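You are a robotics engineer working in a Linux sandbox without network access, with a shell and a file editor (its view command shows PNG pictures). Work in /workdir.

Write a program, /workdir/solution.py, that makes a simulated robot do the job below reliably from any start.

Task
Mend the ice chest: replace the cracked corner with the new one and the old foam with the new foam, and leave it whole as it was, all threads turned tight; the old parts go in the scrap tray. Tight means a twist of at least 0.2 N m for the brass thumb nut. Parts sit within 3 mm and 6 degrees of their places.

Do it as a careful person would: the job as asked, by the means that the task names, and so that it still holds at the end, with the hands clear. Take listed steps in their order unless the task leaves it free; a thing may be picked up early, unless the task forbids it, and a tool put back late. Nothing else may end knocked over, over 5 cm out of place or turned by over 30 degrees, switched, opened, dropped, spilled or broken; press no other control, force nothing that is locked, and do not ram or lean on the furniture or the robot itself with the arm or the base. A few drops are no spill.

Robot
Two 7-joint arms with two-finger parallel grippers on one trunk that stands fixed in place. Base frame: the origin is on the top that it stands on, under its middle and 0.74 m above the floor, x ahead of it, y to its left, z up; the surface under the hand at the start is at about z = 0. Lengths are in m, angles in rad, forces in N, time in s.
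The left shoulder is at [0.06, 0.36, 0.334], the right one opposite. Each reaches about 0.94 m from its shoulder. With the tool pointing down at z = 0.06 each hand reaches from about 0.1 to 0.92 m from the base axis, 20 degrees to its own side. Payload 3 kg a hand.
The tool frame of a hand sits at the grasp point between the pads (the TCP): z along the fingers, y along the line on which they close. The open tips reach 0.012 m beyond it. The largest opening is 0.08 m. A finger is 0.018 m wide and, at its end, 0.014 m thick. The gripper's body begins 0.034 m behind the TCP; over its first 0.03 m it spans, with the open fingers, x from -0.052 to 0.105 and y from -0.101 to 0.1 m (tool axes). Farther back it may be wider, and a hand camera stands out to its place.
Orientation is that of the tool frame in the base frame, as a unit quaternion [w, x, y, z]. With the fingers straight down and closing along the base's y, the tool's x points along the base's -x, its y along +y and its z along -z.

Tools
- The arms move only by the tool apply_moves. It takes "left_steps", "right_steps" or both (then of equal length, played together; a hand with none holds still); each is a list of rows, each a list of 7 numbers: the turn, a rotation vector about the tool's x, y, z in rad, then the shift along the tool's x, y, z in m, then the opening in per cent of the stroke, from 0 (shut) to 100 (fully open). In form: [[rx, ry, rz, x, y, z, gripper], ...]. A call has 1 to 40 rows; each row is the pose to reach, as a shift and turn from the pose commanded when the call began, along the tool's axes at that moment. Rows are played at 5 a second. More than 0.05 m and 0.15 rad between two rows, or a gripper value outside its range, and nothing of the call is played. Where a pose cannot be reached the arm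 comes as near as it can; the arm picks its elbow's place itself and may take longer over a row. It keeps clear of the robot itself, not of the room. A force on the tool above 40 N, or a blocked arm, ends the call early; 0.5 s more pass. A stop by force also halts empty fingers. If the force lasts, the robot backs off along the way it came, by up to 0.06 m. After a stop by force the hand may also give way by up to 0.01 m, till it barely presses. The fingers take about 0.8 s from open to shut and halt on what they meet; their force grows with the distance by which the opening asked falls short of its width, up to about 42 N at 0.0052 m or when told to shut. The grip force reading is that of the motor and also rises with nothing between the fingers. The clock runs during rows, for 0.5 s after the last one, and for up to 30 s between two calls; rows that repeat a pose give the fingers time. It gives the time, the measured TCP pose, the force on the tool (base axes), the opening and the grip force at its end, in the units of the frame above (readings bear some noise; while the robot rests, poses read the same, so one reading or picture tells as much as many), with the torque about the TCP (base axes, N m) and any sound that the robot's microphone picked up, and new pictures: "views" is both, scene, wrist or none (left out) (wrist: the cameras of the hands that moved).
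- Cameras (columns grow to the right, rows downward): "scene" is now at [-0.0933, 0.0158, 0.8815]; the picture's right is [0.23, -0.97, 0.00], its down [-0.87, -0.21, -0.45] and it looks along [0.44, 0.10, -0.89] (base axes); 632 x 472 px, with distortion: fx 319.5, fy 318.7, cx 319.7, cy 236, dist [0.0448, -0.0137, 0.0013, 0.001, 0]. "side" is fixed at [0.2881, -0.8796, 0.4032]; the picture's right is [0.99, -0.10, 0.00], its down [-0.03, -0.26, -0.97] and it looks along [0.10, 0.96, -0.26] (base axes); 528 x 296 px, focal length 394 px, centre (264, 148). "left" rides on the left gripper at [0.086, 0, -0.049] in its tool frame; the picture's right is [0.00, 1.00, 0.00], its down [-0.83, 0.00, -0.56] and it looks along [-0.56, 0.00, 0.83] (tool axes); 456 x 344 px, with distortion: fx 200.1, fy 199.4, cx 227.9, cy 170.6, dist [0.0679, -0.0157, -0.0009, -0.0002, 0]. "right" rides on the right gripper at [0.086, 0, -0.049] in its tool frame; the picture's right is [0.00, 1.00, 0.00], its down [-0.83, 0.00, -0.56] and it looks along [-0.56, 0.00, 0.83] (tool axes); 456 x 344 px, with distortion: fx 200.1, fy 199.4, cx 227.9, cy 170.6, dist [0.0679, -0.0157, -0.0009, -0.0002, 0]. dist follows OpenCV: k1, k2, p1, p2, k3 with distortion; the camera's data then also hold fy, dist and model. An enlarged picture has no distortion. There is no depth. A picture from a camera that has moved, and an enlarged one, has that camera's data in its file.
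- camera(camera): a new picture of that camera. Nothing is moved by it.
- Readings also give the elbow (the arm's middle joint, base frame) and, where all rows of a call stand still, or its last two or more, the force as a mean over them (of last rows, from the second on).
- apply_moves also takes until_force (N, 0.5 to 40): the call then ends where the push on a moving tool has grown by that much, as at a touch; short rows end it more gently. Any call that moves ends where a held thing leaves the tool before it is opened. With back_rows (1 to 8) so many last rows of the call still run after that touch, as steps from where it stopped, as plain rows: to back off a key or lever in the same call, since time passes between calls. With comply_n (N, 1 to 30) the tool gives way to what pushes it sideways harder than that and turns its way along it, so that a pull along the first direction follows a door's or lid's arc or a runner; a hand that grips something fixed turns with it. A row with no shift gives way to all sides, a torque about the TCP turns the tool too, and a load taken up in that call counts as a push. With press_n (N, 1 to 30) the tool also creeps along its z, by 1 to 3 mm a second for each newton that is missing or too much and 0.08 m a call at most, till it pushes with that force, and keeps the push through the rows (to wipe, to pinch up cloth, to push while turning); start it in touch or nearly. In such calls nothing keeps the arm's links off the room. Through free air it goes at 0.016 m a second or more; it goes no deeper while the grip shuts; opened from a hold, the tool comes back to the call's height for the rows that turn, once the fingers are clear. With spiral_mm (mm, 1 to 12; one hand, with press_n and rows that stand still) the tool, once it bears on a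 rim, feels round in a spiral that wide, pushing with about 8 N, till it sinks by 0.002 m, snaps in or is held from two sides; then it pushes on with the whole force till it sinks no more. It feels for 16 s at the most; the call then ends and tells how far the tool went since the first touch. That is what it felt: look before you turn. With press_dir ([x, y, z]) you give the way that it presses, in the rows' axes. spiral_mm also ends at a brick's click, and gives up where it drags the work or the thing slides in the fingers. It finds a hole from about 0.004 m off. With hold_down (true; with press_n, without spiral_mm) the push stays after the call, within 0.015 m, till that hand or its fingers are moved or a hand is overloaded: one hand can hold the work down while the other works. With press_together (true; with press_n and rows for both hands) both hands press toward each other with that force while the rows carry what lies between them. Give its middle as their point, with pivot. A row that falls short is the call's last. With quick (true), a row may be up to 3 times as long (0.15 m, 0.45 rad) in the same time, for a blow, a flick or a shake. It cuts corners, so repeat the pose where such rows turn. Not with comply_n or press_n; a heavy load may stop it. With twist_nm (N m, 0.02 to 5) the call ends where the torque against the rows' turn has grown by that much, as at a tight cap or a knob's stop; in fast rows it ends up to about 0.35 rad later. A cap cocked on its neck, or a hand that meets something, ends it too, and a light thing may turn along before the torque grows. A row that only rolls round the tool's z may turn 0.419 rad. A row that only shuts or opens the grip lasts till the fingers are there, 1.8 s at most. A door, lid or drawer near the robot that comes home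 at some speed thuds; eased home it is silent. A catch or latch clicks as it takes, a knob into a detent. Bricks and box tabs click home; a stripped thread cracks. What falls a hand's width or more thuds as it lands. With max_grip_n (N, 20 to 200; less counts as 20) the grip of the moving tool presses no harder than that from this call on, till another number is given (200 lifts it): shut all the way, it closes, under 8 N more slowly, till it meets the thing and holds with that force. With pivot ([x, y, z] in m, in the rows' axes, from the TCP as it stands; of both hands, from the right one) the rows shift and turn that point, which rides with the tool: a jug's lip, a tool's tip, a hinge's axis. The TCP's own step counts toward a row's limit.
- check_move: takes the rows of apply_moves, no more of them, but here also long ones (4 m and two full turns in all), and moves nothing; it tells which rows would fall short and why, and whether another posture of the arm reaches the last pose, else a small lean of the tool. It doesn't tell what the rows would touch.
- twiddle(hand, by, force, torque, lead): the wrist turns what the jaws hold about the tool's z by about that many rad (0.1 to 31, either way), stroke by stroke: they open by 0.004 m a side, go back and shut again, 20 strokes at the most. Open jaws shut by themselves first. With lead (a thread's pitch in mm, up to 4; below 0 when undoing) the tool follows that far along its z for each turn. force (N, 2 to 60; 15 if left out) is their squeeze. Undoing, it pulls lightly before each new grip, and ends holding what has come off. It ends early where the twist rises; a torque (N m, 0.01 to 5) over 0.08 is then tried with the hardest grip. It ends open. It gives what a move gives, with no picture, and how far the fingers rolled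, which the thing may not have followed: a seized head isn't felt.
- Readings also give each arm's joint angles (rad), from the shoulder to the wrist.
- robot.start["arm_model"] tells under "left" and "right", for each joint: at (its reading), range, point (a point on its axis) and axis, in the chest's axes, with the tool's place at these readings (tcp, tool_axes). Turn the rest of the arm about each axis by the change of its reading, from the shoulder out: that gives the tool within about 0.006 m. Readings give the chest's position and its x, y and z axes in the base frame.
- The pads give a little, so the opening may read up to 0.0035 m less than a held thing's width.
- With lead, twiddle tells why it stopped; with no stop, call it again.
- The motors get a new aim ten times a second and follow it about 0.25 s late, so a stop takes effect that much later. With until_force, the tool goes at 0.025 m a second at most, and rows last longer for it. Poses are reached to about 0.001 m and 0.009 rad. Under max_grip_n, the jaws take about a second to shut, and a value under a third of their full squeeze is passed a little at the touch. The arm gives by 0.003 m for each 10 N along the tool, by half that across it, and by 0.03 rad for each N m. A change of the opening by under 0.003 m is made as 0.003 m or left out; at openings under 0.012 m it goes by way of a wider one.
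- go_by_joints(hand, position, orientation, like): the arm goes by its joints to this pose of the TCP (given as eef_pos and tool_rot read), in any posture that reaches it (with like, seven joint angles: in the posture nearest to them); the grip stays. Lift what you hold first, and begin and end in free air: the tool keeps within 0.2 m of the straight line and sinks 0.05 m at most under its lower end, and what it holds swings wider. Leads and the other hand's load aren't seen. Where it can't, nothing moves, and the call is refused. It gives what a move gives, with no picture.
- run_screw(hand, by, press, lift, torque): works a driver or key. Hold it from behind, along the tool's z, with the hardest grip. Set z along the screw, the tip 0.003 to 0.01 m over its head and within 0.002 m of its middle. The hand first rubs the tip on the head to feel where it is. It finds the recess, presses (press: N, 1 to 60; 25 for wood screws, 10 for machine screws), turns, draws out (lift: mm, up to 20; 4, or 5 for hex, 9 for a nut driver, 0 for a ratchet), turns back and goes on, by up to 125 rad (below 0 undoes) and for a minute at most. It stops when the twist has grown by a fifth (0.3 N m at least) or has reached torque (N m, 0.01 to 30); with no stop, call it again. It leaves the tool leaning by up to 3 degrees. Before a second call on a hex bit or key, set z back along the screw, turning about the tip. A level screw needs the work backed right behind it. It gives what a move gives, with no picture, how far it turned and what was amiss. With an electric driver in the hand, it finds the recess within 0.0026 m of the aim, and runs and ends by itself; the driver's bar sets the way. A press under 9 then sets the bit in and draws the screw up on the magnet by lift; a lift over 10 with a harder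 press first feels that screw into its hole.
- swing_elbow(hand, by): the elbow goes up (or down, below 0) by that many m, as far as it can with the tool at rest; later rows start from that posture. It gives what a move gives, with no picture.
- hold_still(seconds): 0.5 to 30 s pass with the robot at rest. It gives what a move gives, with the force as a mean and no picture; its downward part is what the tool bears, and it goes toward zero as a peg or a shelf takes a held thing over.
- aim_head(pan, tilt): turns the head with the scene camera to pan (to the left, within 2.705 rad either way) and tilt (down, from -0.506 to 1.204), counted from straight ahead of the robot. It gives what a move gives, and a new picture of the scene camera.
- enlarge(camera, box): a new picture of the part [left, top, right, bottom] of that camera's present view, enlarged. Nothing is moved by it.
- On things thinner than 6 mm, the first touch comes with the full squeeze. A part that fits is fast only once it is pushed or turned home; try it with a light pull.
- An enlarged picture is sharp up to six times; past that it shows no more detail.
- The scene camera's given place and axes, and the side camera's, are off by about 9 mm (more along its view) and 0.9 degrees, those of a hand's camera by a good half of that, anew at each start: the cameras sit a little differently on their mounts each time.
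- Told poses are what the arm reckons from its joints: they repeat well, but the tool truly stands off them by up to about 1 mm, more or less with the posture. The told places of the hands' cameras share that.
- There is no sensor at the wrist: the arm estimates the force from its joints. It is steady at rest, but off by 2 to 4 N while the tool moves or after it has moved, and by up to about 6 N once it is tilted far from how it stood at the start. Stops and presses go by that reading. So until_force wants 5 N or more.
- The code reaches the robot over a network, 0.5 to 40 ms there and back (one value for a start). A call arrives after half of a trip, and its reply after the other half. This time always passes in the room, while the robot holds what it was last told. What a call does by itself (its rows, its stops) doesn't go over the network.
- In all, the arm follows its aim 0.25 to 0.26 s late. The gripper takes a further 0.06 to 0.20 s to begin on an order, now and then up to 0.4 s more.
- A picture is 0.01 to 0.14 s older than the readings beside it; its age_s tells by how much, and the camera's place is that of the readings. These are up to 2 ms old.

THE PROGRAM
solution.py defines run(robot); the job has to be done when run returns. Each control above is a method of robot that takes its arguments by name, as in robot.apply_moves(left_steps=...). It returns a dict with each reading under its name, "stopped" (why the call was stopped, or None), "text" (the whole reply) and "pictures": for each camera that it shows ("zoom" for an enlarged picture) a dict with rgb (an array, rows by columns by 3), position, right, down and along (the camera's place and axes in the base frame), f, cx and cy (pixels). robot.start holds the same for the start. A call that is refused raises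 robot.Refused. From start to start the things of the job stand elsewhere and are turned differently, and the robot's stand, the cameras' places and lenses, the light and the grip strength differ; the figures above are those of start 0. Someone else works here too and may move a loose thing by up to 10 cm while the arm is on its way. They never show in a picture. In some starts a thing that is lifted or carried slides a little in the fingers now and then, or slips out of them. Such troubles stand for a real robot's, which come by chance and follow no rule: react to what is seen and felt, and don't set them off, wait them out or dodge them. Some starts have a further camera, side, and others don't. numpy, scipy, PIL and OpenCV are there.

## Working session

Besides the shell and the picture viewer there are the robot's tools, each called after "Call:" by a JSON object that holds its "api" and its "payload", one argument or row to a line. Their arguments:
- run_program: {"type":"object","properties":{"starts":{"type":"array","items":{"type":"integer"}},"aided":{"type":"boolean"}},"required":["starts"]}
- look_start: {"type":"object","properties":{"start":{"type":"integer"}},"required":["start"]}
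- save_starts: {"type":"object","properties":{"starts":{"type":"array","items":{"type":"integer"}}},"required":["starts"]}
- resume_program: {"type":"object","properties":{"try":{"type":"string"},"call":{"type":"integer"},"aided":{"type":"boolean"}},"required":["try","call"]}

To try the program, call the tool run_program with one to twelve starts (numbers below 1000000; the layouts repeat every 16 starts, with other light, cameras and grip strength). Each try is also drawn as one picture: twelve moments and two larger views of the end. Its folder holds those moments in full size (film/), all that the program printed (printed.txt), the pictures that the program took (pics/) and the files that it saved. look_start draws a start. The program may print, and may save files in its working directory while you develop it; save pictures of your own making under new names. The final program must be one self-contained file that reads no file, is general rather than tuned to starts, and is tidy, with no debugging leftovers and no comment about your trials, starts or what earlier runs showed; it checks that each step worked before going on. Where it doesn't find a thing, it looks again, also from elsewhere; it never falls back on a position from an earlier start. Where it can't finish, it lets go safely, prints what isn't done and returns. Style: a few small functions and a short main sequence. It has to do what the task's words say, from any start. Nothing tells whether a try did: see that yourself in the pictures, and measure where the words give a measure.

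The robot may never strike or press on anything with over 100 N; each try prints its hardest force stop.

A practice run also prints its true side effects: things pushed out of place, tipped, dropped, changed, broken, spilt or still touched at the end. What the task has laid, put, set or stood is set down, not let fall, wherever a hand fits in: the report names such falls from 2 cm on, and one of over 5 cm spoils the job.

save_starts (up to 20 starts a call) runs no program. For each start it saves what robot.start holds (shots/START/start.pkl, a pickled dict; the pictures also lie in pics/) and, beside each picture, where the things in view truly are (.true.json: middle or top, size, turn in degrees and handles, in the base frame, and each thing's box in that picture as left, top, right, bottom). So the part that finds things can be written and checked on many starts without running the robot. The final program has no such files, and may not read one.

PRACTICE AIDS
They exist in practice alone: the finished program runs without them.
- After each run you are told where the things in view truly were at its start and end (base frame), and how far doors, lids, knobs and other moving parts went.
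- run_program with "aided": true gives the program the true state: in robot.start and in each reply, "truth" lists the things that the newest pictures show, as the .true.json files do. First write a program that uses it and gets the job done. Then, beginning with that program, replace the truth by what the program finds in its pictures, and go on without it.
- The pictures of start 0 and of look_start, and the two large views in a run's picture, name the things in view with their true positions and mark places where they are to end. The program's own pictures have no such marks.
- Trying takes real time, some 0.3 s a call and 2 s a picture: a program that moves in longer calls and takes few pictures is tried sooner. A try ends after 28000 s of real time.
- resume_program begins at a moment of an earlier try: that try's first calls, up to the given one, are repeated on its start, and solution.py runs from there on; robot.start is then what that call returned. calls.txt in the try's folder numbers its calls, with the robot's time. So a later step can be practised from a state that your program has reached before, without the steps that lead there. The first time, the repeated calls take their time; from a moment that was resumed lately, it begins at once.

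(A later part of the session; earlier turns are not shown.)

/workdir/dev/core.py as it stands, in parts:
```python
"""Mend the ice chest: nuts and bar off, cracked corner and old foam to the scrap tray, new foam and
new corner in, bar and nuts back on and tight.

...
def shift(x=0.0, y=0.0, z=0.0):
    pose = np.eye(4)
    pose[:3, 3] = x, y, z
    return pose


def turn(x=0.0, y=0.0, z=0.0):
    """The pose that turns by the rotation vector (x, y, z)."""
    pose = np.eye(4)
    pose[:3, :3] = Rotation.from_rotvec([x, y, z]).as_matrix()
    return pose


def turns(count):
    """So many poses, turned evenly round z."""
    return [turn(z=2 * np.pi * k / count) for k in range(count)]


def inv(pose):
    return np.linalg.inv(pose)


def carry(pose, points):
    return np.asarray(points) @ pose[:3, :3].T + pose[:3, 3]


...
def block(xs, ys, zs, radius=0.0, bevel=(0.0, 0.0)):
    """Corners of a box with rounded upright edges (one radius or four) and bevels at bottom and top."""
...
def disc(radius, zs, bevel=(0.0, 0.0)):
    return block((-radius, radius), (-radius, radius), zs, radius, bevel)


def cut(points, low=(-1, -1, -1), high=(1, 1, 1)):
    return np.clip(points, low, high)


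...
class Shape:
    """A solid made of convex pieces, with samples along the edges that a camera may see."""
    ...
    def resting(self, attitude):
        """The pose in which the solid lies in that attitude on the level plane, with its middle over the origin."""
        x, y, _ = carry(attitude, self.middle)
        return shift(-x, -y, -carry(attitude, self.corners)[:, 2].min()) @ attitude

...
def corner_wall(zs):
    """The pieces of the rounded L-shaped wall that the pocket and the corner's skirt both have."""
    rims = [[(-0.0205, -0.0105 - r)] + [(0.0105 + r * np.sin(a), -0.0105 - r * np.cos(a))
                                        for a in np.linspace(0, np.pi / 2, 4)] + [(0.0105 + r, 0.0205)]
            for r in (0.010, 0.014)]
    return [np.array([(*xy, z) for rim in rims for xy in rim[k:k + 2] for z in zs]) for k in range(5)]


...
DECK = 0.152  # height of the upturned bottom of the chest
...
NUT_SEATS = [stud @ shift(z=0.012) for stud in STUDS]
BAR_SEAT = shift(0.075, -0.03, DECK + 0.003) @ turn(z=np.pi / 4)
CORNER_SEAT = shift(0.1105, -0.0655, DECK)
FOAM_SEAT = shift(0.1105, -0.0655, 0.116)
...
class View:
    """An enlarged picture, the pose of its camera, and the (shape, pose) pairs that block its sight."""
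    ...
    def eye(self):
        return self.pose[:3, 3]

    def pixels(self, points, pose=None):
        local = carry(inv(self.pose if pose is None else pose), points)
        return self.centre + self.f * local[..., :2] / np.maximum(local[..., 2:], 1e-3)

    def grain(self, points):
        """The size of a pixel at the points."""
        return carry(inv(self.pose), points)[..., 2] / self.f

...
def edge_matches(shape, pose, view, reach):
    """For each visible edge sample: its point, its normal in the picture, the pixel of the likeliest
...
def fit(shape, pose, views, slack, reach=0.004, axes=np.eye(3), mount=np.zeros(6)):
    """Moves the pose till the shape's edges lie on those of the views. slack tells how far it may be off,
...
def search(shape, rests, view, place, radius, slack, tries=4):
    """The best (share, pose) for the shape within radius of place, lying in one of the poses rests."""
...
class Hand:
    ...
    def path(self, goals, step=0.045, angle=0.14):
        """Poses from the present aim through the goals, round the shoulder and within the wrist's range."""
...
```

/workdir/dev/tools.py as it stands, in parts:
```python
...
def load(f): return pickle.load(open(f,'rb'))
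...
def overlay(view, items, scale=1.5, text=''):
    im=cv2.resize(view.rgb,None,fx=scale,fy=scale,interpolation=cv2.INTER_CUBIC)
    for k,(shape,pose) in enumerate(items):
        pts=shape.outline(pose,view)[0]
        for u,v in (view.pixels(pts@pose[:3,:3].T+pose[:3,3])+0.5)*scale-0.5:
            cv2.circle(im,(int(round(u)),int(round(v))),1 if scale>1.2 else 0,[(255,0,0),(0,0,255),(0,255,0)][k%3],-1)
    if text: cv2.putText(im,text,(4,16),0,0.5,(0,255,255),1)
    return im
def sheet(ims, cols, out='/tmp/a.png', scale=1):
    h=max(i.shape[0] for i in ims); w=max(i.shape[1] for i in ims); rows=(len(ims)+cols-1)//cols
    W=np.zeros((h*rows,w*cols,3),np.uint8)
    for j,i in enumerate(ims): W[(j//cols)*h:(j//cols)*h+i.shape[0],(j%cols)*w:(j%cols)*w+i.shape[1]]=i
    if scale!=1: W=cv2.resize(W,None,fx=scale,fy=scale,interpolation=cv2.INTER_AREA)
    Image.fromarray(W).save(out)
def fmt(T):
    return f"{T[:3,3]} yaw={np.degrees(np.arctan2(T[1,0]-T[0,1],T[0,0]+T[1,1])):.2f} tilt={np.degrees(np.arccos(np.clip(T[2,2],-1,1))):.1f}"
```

View /tmp/a.png

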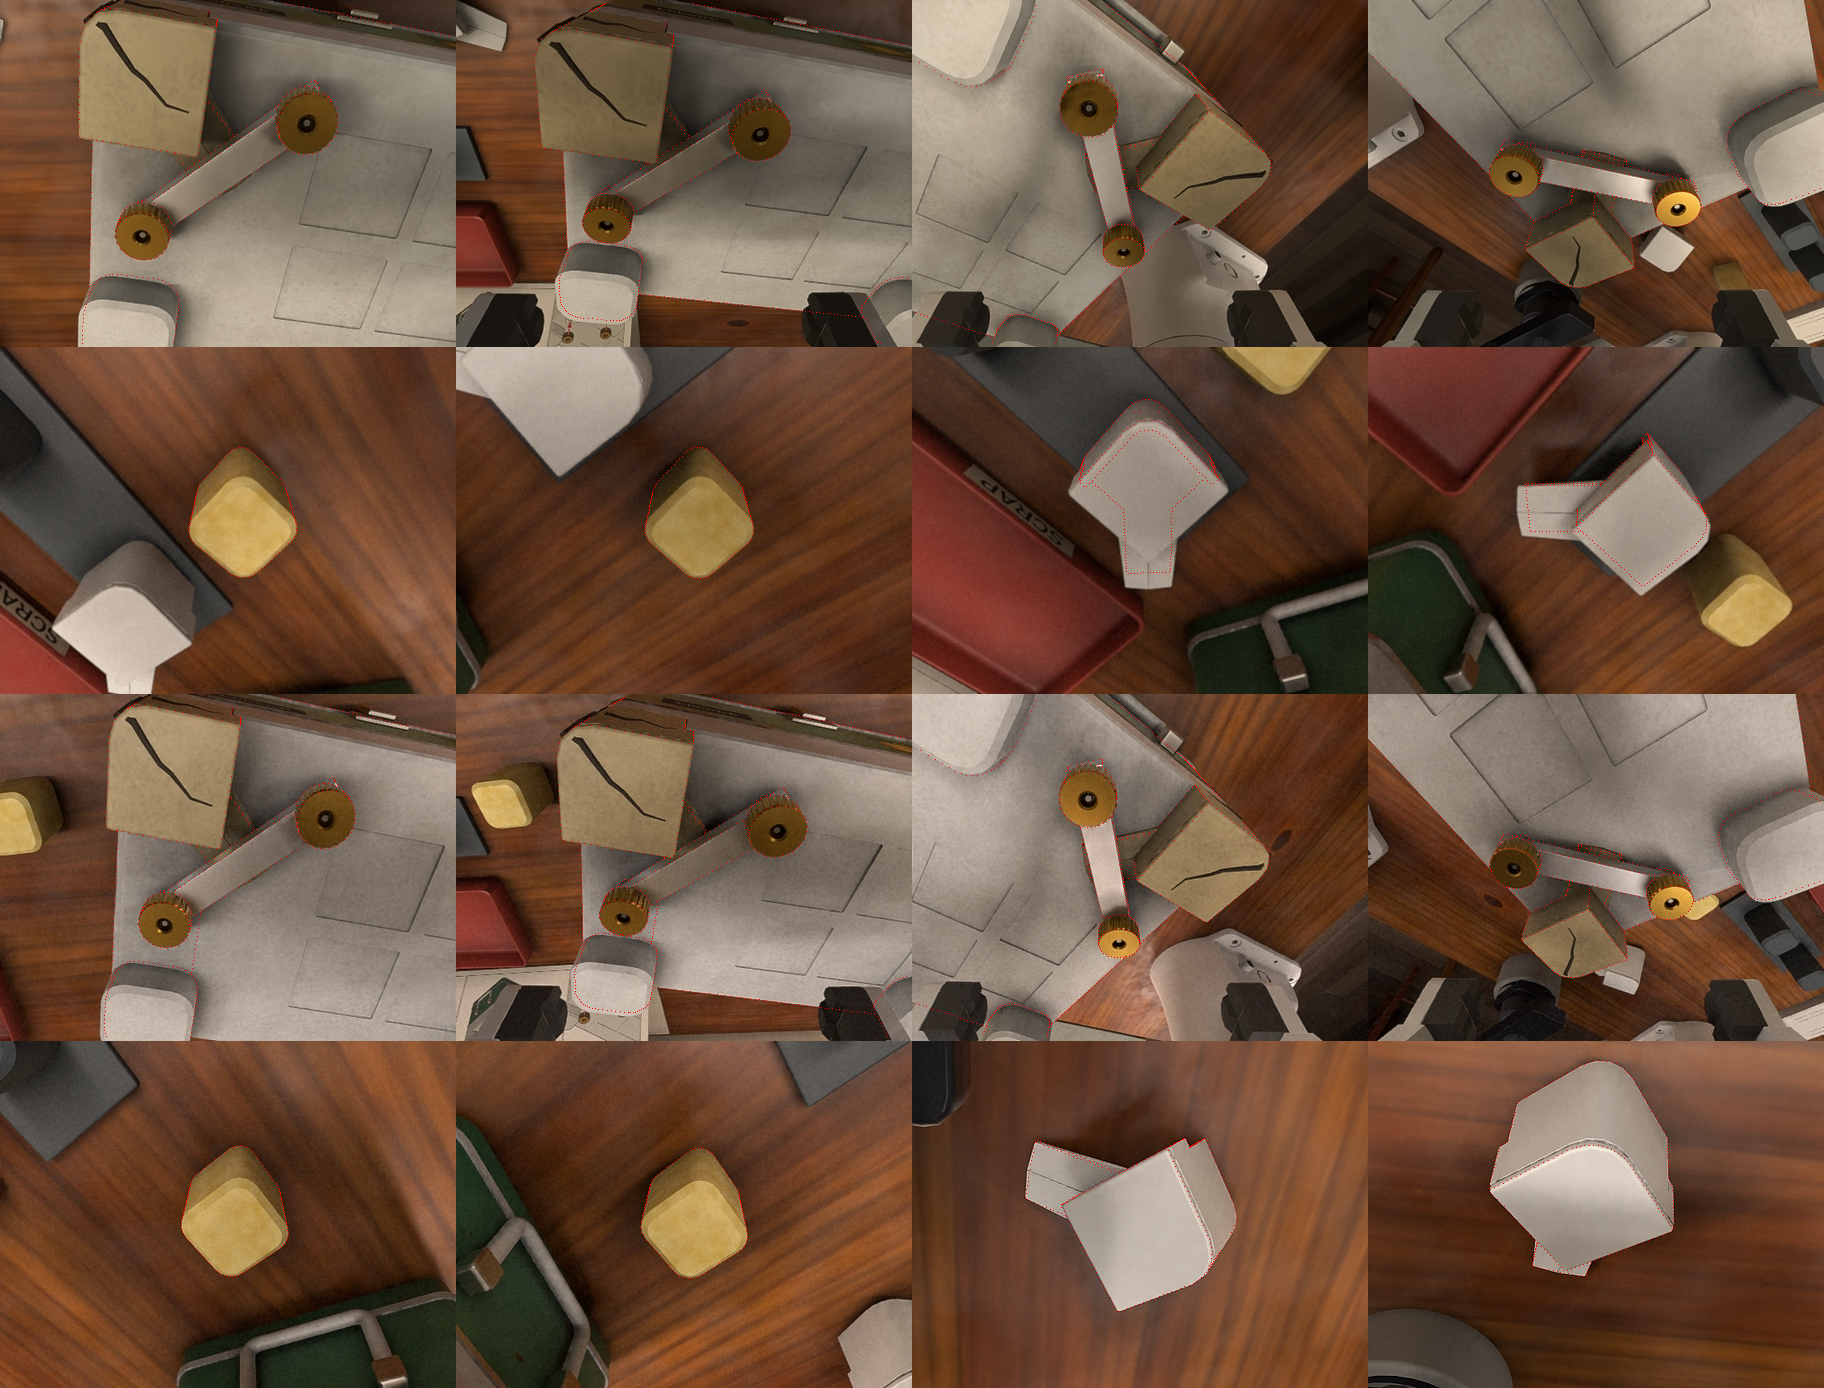

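```bash
cd /workdir; cat > /tmp/refine.py <<'E'
import sys; sys.path.insert(0,'dev')
from tools import *
from core import *
import core
P=dict(bx=.135,by=.09,br=.014,bb=.0015,fx=.109,fy=.063,fh=.024,fr=.014,fb=.003,fz=.177,ch=.0245,cr=.014,cz=.025,cb=0.0,tl=.061,tw=.013,tw0=.013,nr=.0123,nz=.012,bw=.008,bl=.055)
def corner(p):
    tongue=np.array([(x,s*w,z) for x,w in ((0.02,p['tw0']),(p['tl'],p['tw'])) for s in (-1,1) for z in (0,0.003)])
    return Shape([block((-p['ch'],p['ch']),(-p['ch'],p['ch']),(0,p['cz']),(0,0,0,p['cr']),(0,p['cb'])),carry(turn(z=.75*np.pi),tongue)]+corner_wall((-0.026,0)))
def whole(p):
    BODY=block((-p['bx'],p['bx']),(-p['by'],p['by']),(0,DECK),p['br'],(0,p['bb']))
    FOOT=block((-p['fh'],p['fh']),(-p['fh'],p['fh']),(DECK,p['fz']),p['fr'],(0,p['fb']))
    pcs=[cut(BODY,high=(1,1,0.116)),cut(BODY,(-1,-1,0.116),(0.09,1,1)),cut(BODY,(0.09,-0.045,0.116))]+[carry(FOAM_SEAT,q) for q in corner_wall((0,0.01))]
    pcs+=[FOOT+(p['fx']*x,p['fy']*y,0) for x,y in ((1,1),(-1,1),(-1,-1))]
    pcs+=[carry(CORNER_SEAT,q) for q in corner(p).pieces]+[carry(BAR_SEAT,block((-p['bl'],p['bl']),(-p['bw'],p['bw']),(0,0.009)))]+[carry(s,disc(p['nr'],(0,p['nz']))) for s in NUT_SEATS]
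    return Shape(pcs,spacing=0.003)
def sc(shape,T,v,near=0.0005):
    try: pts,_,found,cl,ln=edge_matches(shape,T,v,0.002)
    except Trouble: return 0
    pl=carry(T,pts); miss=np.linalg.norm(v.pixels(pl)-found,axis=1)*v.grain(pl)
    return (ln@(cl*np.exp(-(miss/near)**2)))/ln.sum()
data=[];cd=[]
for s in (100,101,102,103,108,110,112):
    tr={t['name']:t for t in load(f'runs/007_start{s}/truth.pkl')}
    C=shift(*tr['ice chest']['centre'][:2])@turn(z=np.radians(tr['ice chest']['yaw']))@shift(y=0.0035)
    vs=[View(load(f)['pic']) for f in sorted(glob.glob(f'runs/007_start{s}/cal?.pkl'))]
    data.append([C,vs,s,tr])
def refit(p,first=False):
    W=whole(p)
    for d in data:
        for reach in ((0.012,0.003) if first else (0.002,)): d[0]=fit(W,d[0],d[1],[0.01,0.01,0,0,0,0.05],reach,mount=[0.005]*3+[0.01]*3)
refit(P,True)
K=corner(P)
for C,vs,s,tr in data:
    c=np.array(tr['new corner']['centre'])
    if np.linalg.norm(c[:2]-[0.06,-0.36])<0.31: continue
    corr=inv(vs[0].told)@vs[0].pose
    hv=[View(load(f)['pic'],corr) for f in sorted(glob.glob(f'runs/007_start{s}/h_rner?.pkl'))]
    rest=shift(z=0.013)@K.resting(np.eye(4)) if c[2]>0.03 else K.resting(turn(-.285,-.285,0))
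    sh,T=search(K,[y@rest for y in turns(48)],hv[0],c,0.03,[0.01,0.01,0.003,0.02,0.02,0.1]); T=fit(K,T,hv,[0.01,0.01,0.005,0.05,0.05,0.1]); print(s,sh,fmt(T)); cd.append([T,hv])
def total(p,key):
    t=0
    if key[0] in 'ct':
        K=corner(p); t+=sum(sc(K,fit(K,T,hv,[0.002]*3+[0.02]*3,0.0015),v) for T,hv in cd for v in hv)
    if key[0]!='t':
        W=whole(p); t+=sum(sc(W,C,v) for C,vs,_,_ in data for v in vs)
    return t
for it in range(2):
    for k in P:
        step=0.0015 if k in('br','fr','cr','tw0') else 0.0005
        vals=[max(0,P[k]+j*step) for j in (-3,-2,-1,0,1,2,3)] if it==0 else [max(0,P[k]+j*step*0.6) for j in (-2,-1,0,1,2)]
        r=[total({**P,k:v},k) for v in vals]; P[k]=round(vals[int(np.argmax(r))],5)
        if it: print(k,P[k],np.round(r,2))
    refit(P)
print(P)
K=corner(P); W=whole(P)
sheet([overlay(v,[(K,fit(K,T,hv,[0.002]*3+[0.02]*3,0.0015))],1.4) for T,hv in cd[:2] for v in hv]+[overlay(v,[(W,data[0][0])],1.4) for v in data[0][1][1::2]],3)
E
timeout 560 python /tmp/refine.py
```

```text
100 0.9246194818086763 [ 0.1876 -0.0321  0.0243] yaw=-71.08 tilt=21.3
101 0.8052038293853926 [ 0.3302 -0.0899  0.0394] yaw=-89.85 tilt=0.1
102 0.8044922491659229 [ 0.3294 -0.1898  0.0392] yaw=-89.80 tilt=0.4
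110 0.8247196815231782 [ 0.1499 -0.0581  0.0247] yaw=-6.80 tilt=21.7
112 0.8416115716805697 [ 0.1383 -0.0164  0.0246] yaw=-8.35 tilt=21.6
bx 0.135 [16.61 17.07 17.2  16.9  16.41]
by 0.09 [15.79 16.72 17.2  16.84 15.78]
br 0.014 [17.06 17.12 17.2  17.15 17.06]
bb 0.0015 [16.36 16.88 17.2  17.16 16.83]
fx 0.1093 [16.77 17.   17.2  17.25 17.18]
fy 0.064 [16.77 17.06 17.25 17.23 17.1 ]
fh 0.024 [16.57 16.89 17.25 17.19 16.83]
fr 0.0131 [17.21 17.27 17.25 17.09 16.92]
fb 0.0019 [17.33 17.33 17.27 17.18 17.1 ]
fz 0.1785 [17.23 17.31 17.33 17.26 17.16]
ch 0.0245 [19.28 22.37 24.26 23.92 21.13]
cr 0.014 [23.8  23.99 24.26 24.11 23.54]
cz 0.0247 [24.13 24.31 24.26 23.94 23.47]
cb 0 [24.31 24.31 24.31 23.95 23.65]
tl 0.0619 [7.   6.99 6.96 6.89 6.8 ]
tw 0.0129 [7.31 7.19 7.   6.82 6.66]
tw0 0.016 [6.82 7.05 7.31 7.16 6.78]
nr 0.0118 [15.72 16.68 17.45 17.38 16.57]
nz 0.0122 [17.31 17.47 17.45 17.27 16.99]
bw 0.008 [16.35 17.41 17.47 16.42 15.25]
bl 0.0529 [17.49 17.48 17.47 17.44 17.43]
{'bx': 0.135, 'by': 0.09, 'br': 0.014, 'bb': 0.0015, 'fx': 0.1093, 'fy': 0.064, 'fh': 0.024, 'fr': 0.0131, 'fb': 0.0019, 'fz': 0.1785, 'ch': 0.0245, 'cr': 0.014, 'cz': 0.0247, 'cb': 0, 'tl': 0.0619, 'tw': 0.0129, 'tw0': 0.016, 'nr': 0.0118, 'nz': 0.0122, 'bw': 0.008, 'bl': 0.0529}
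```

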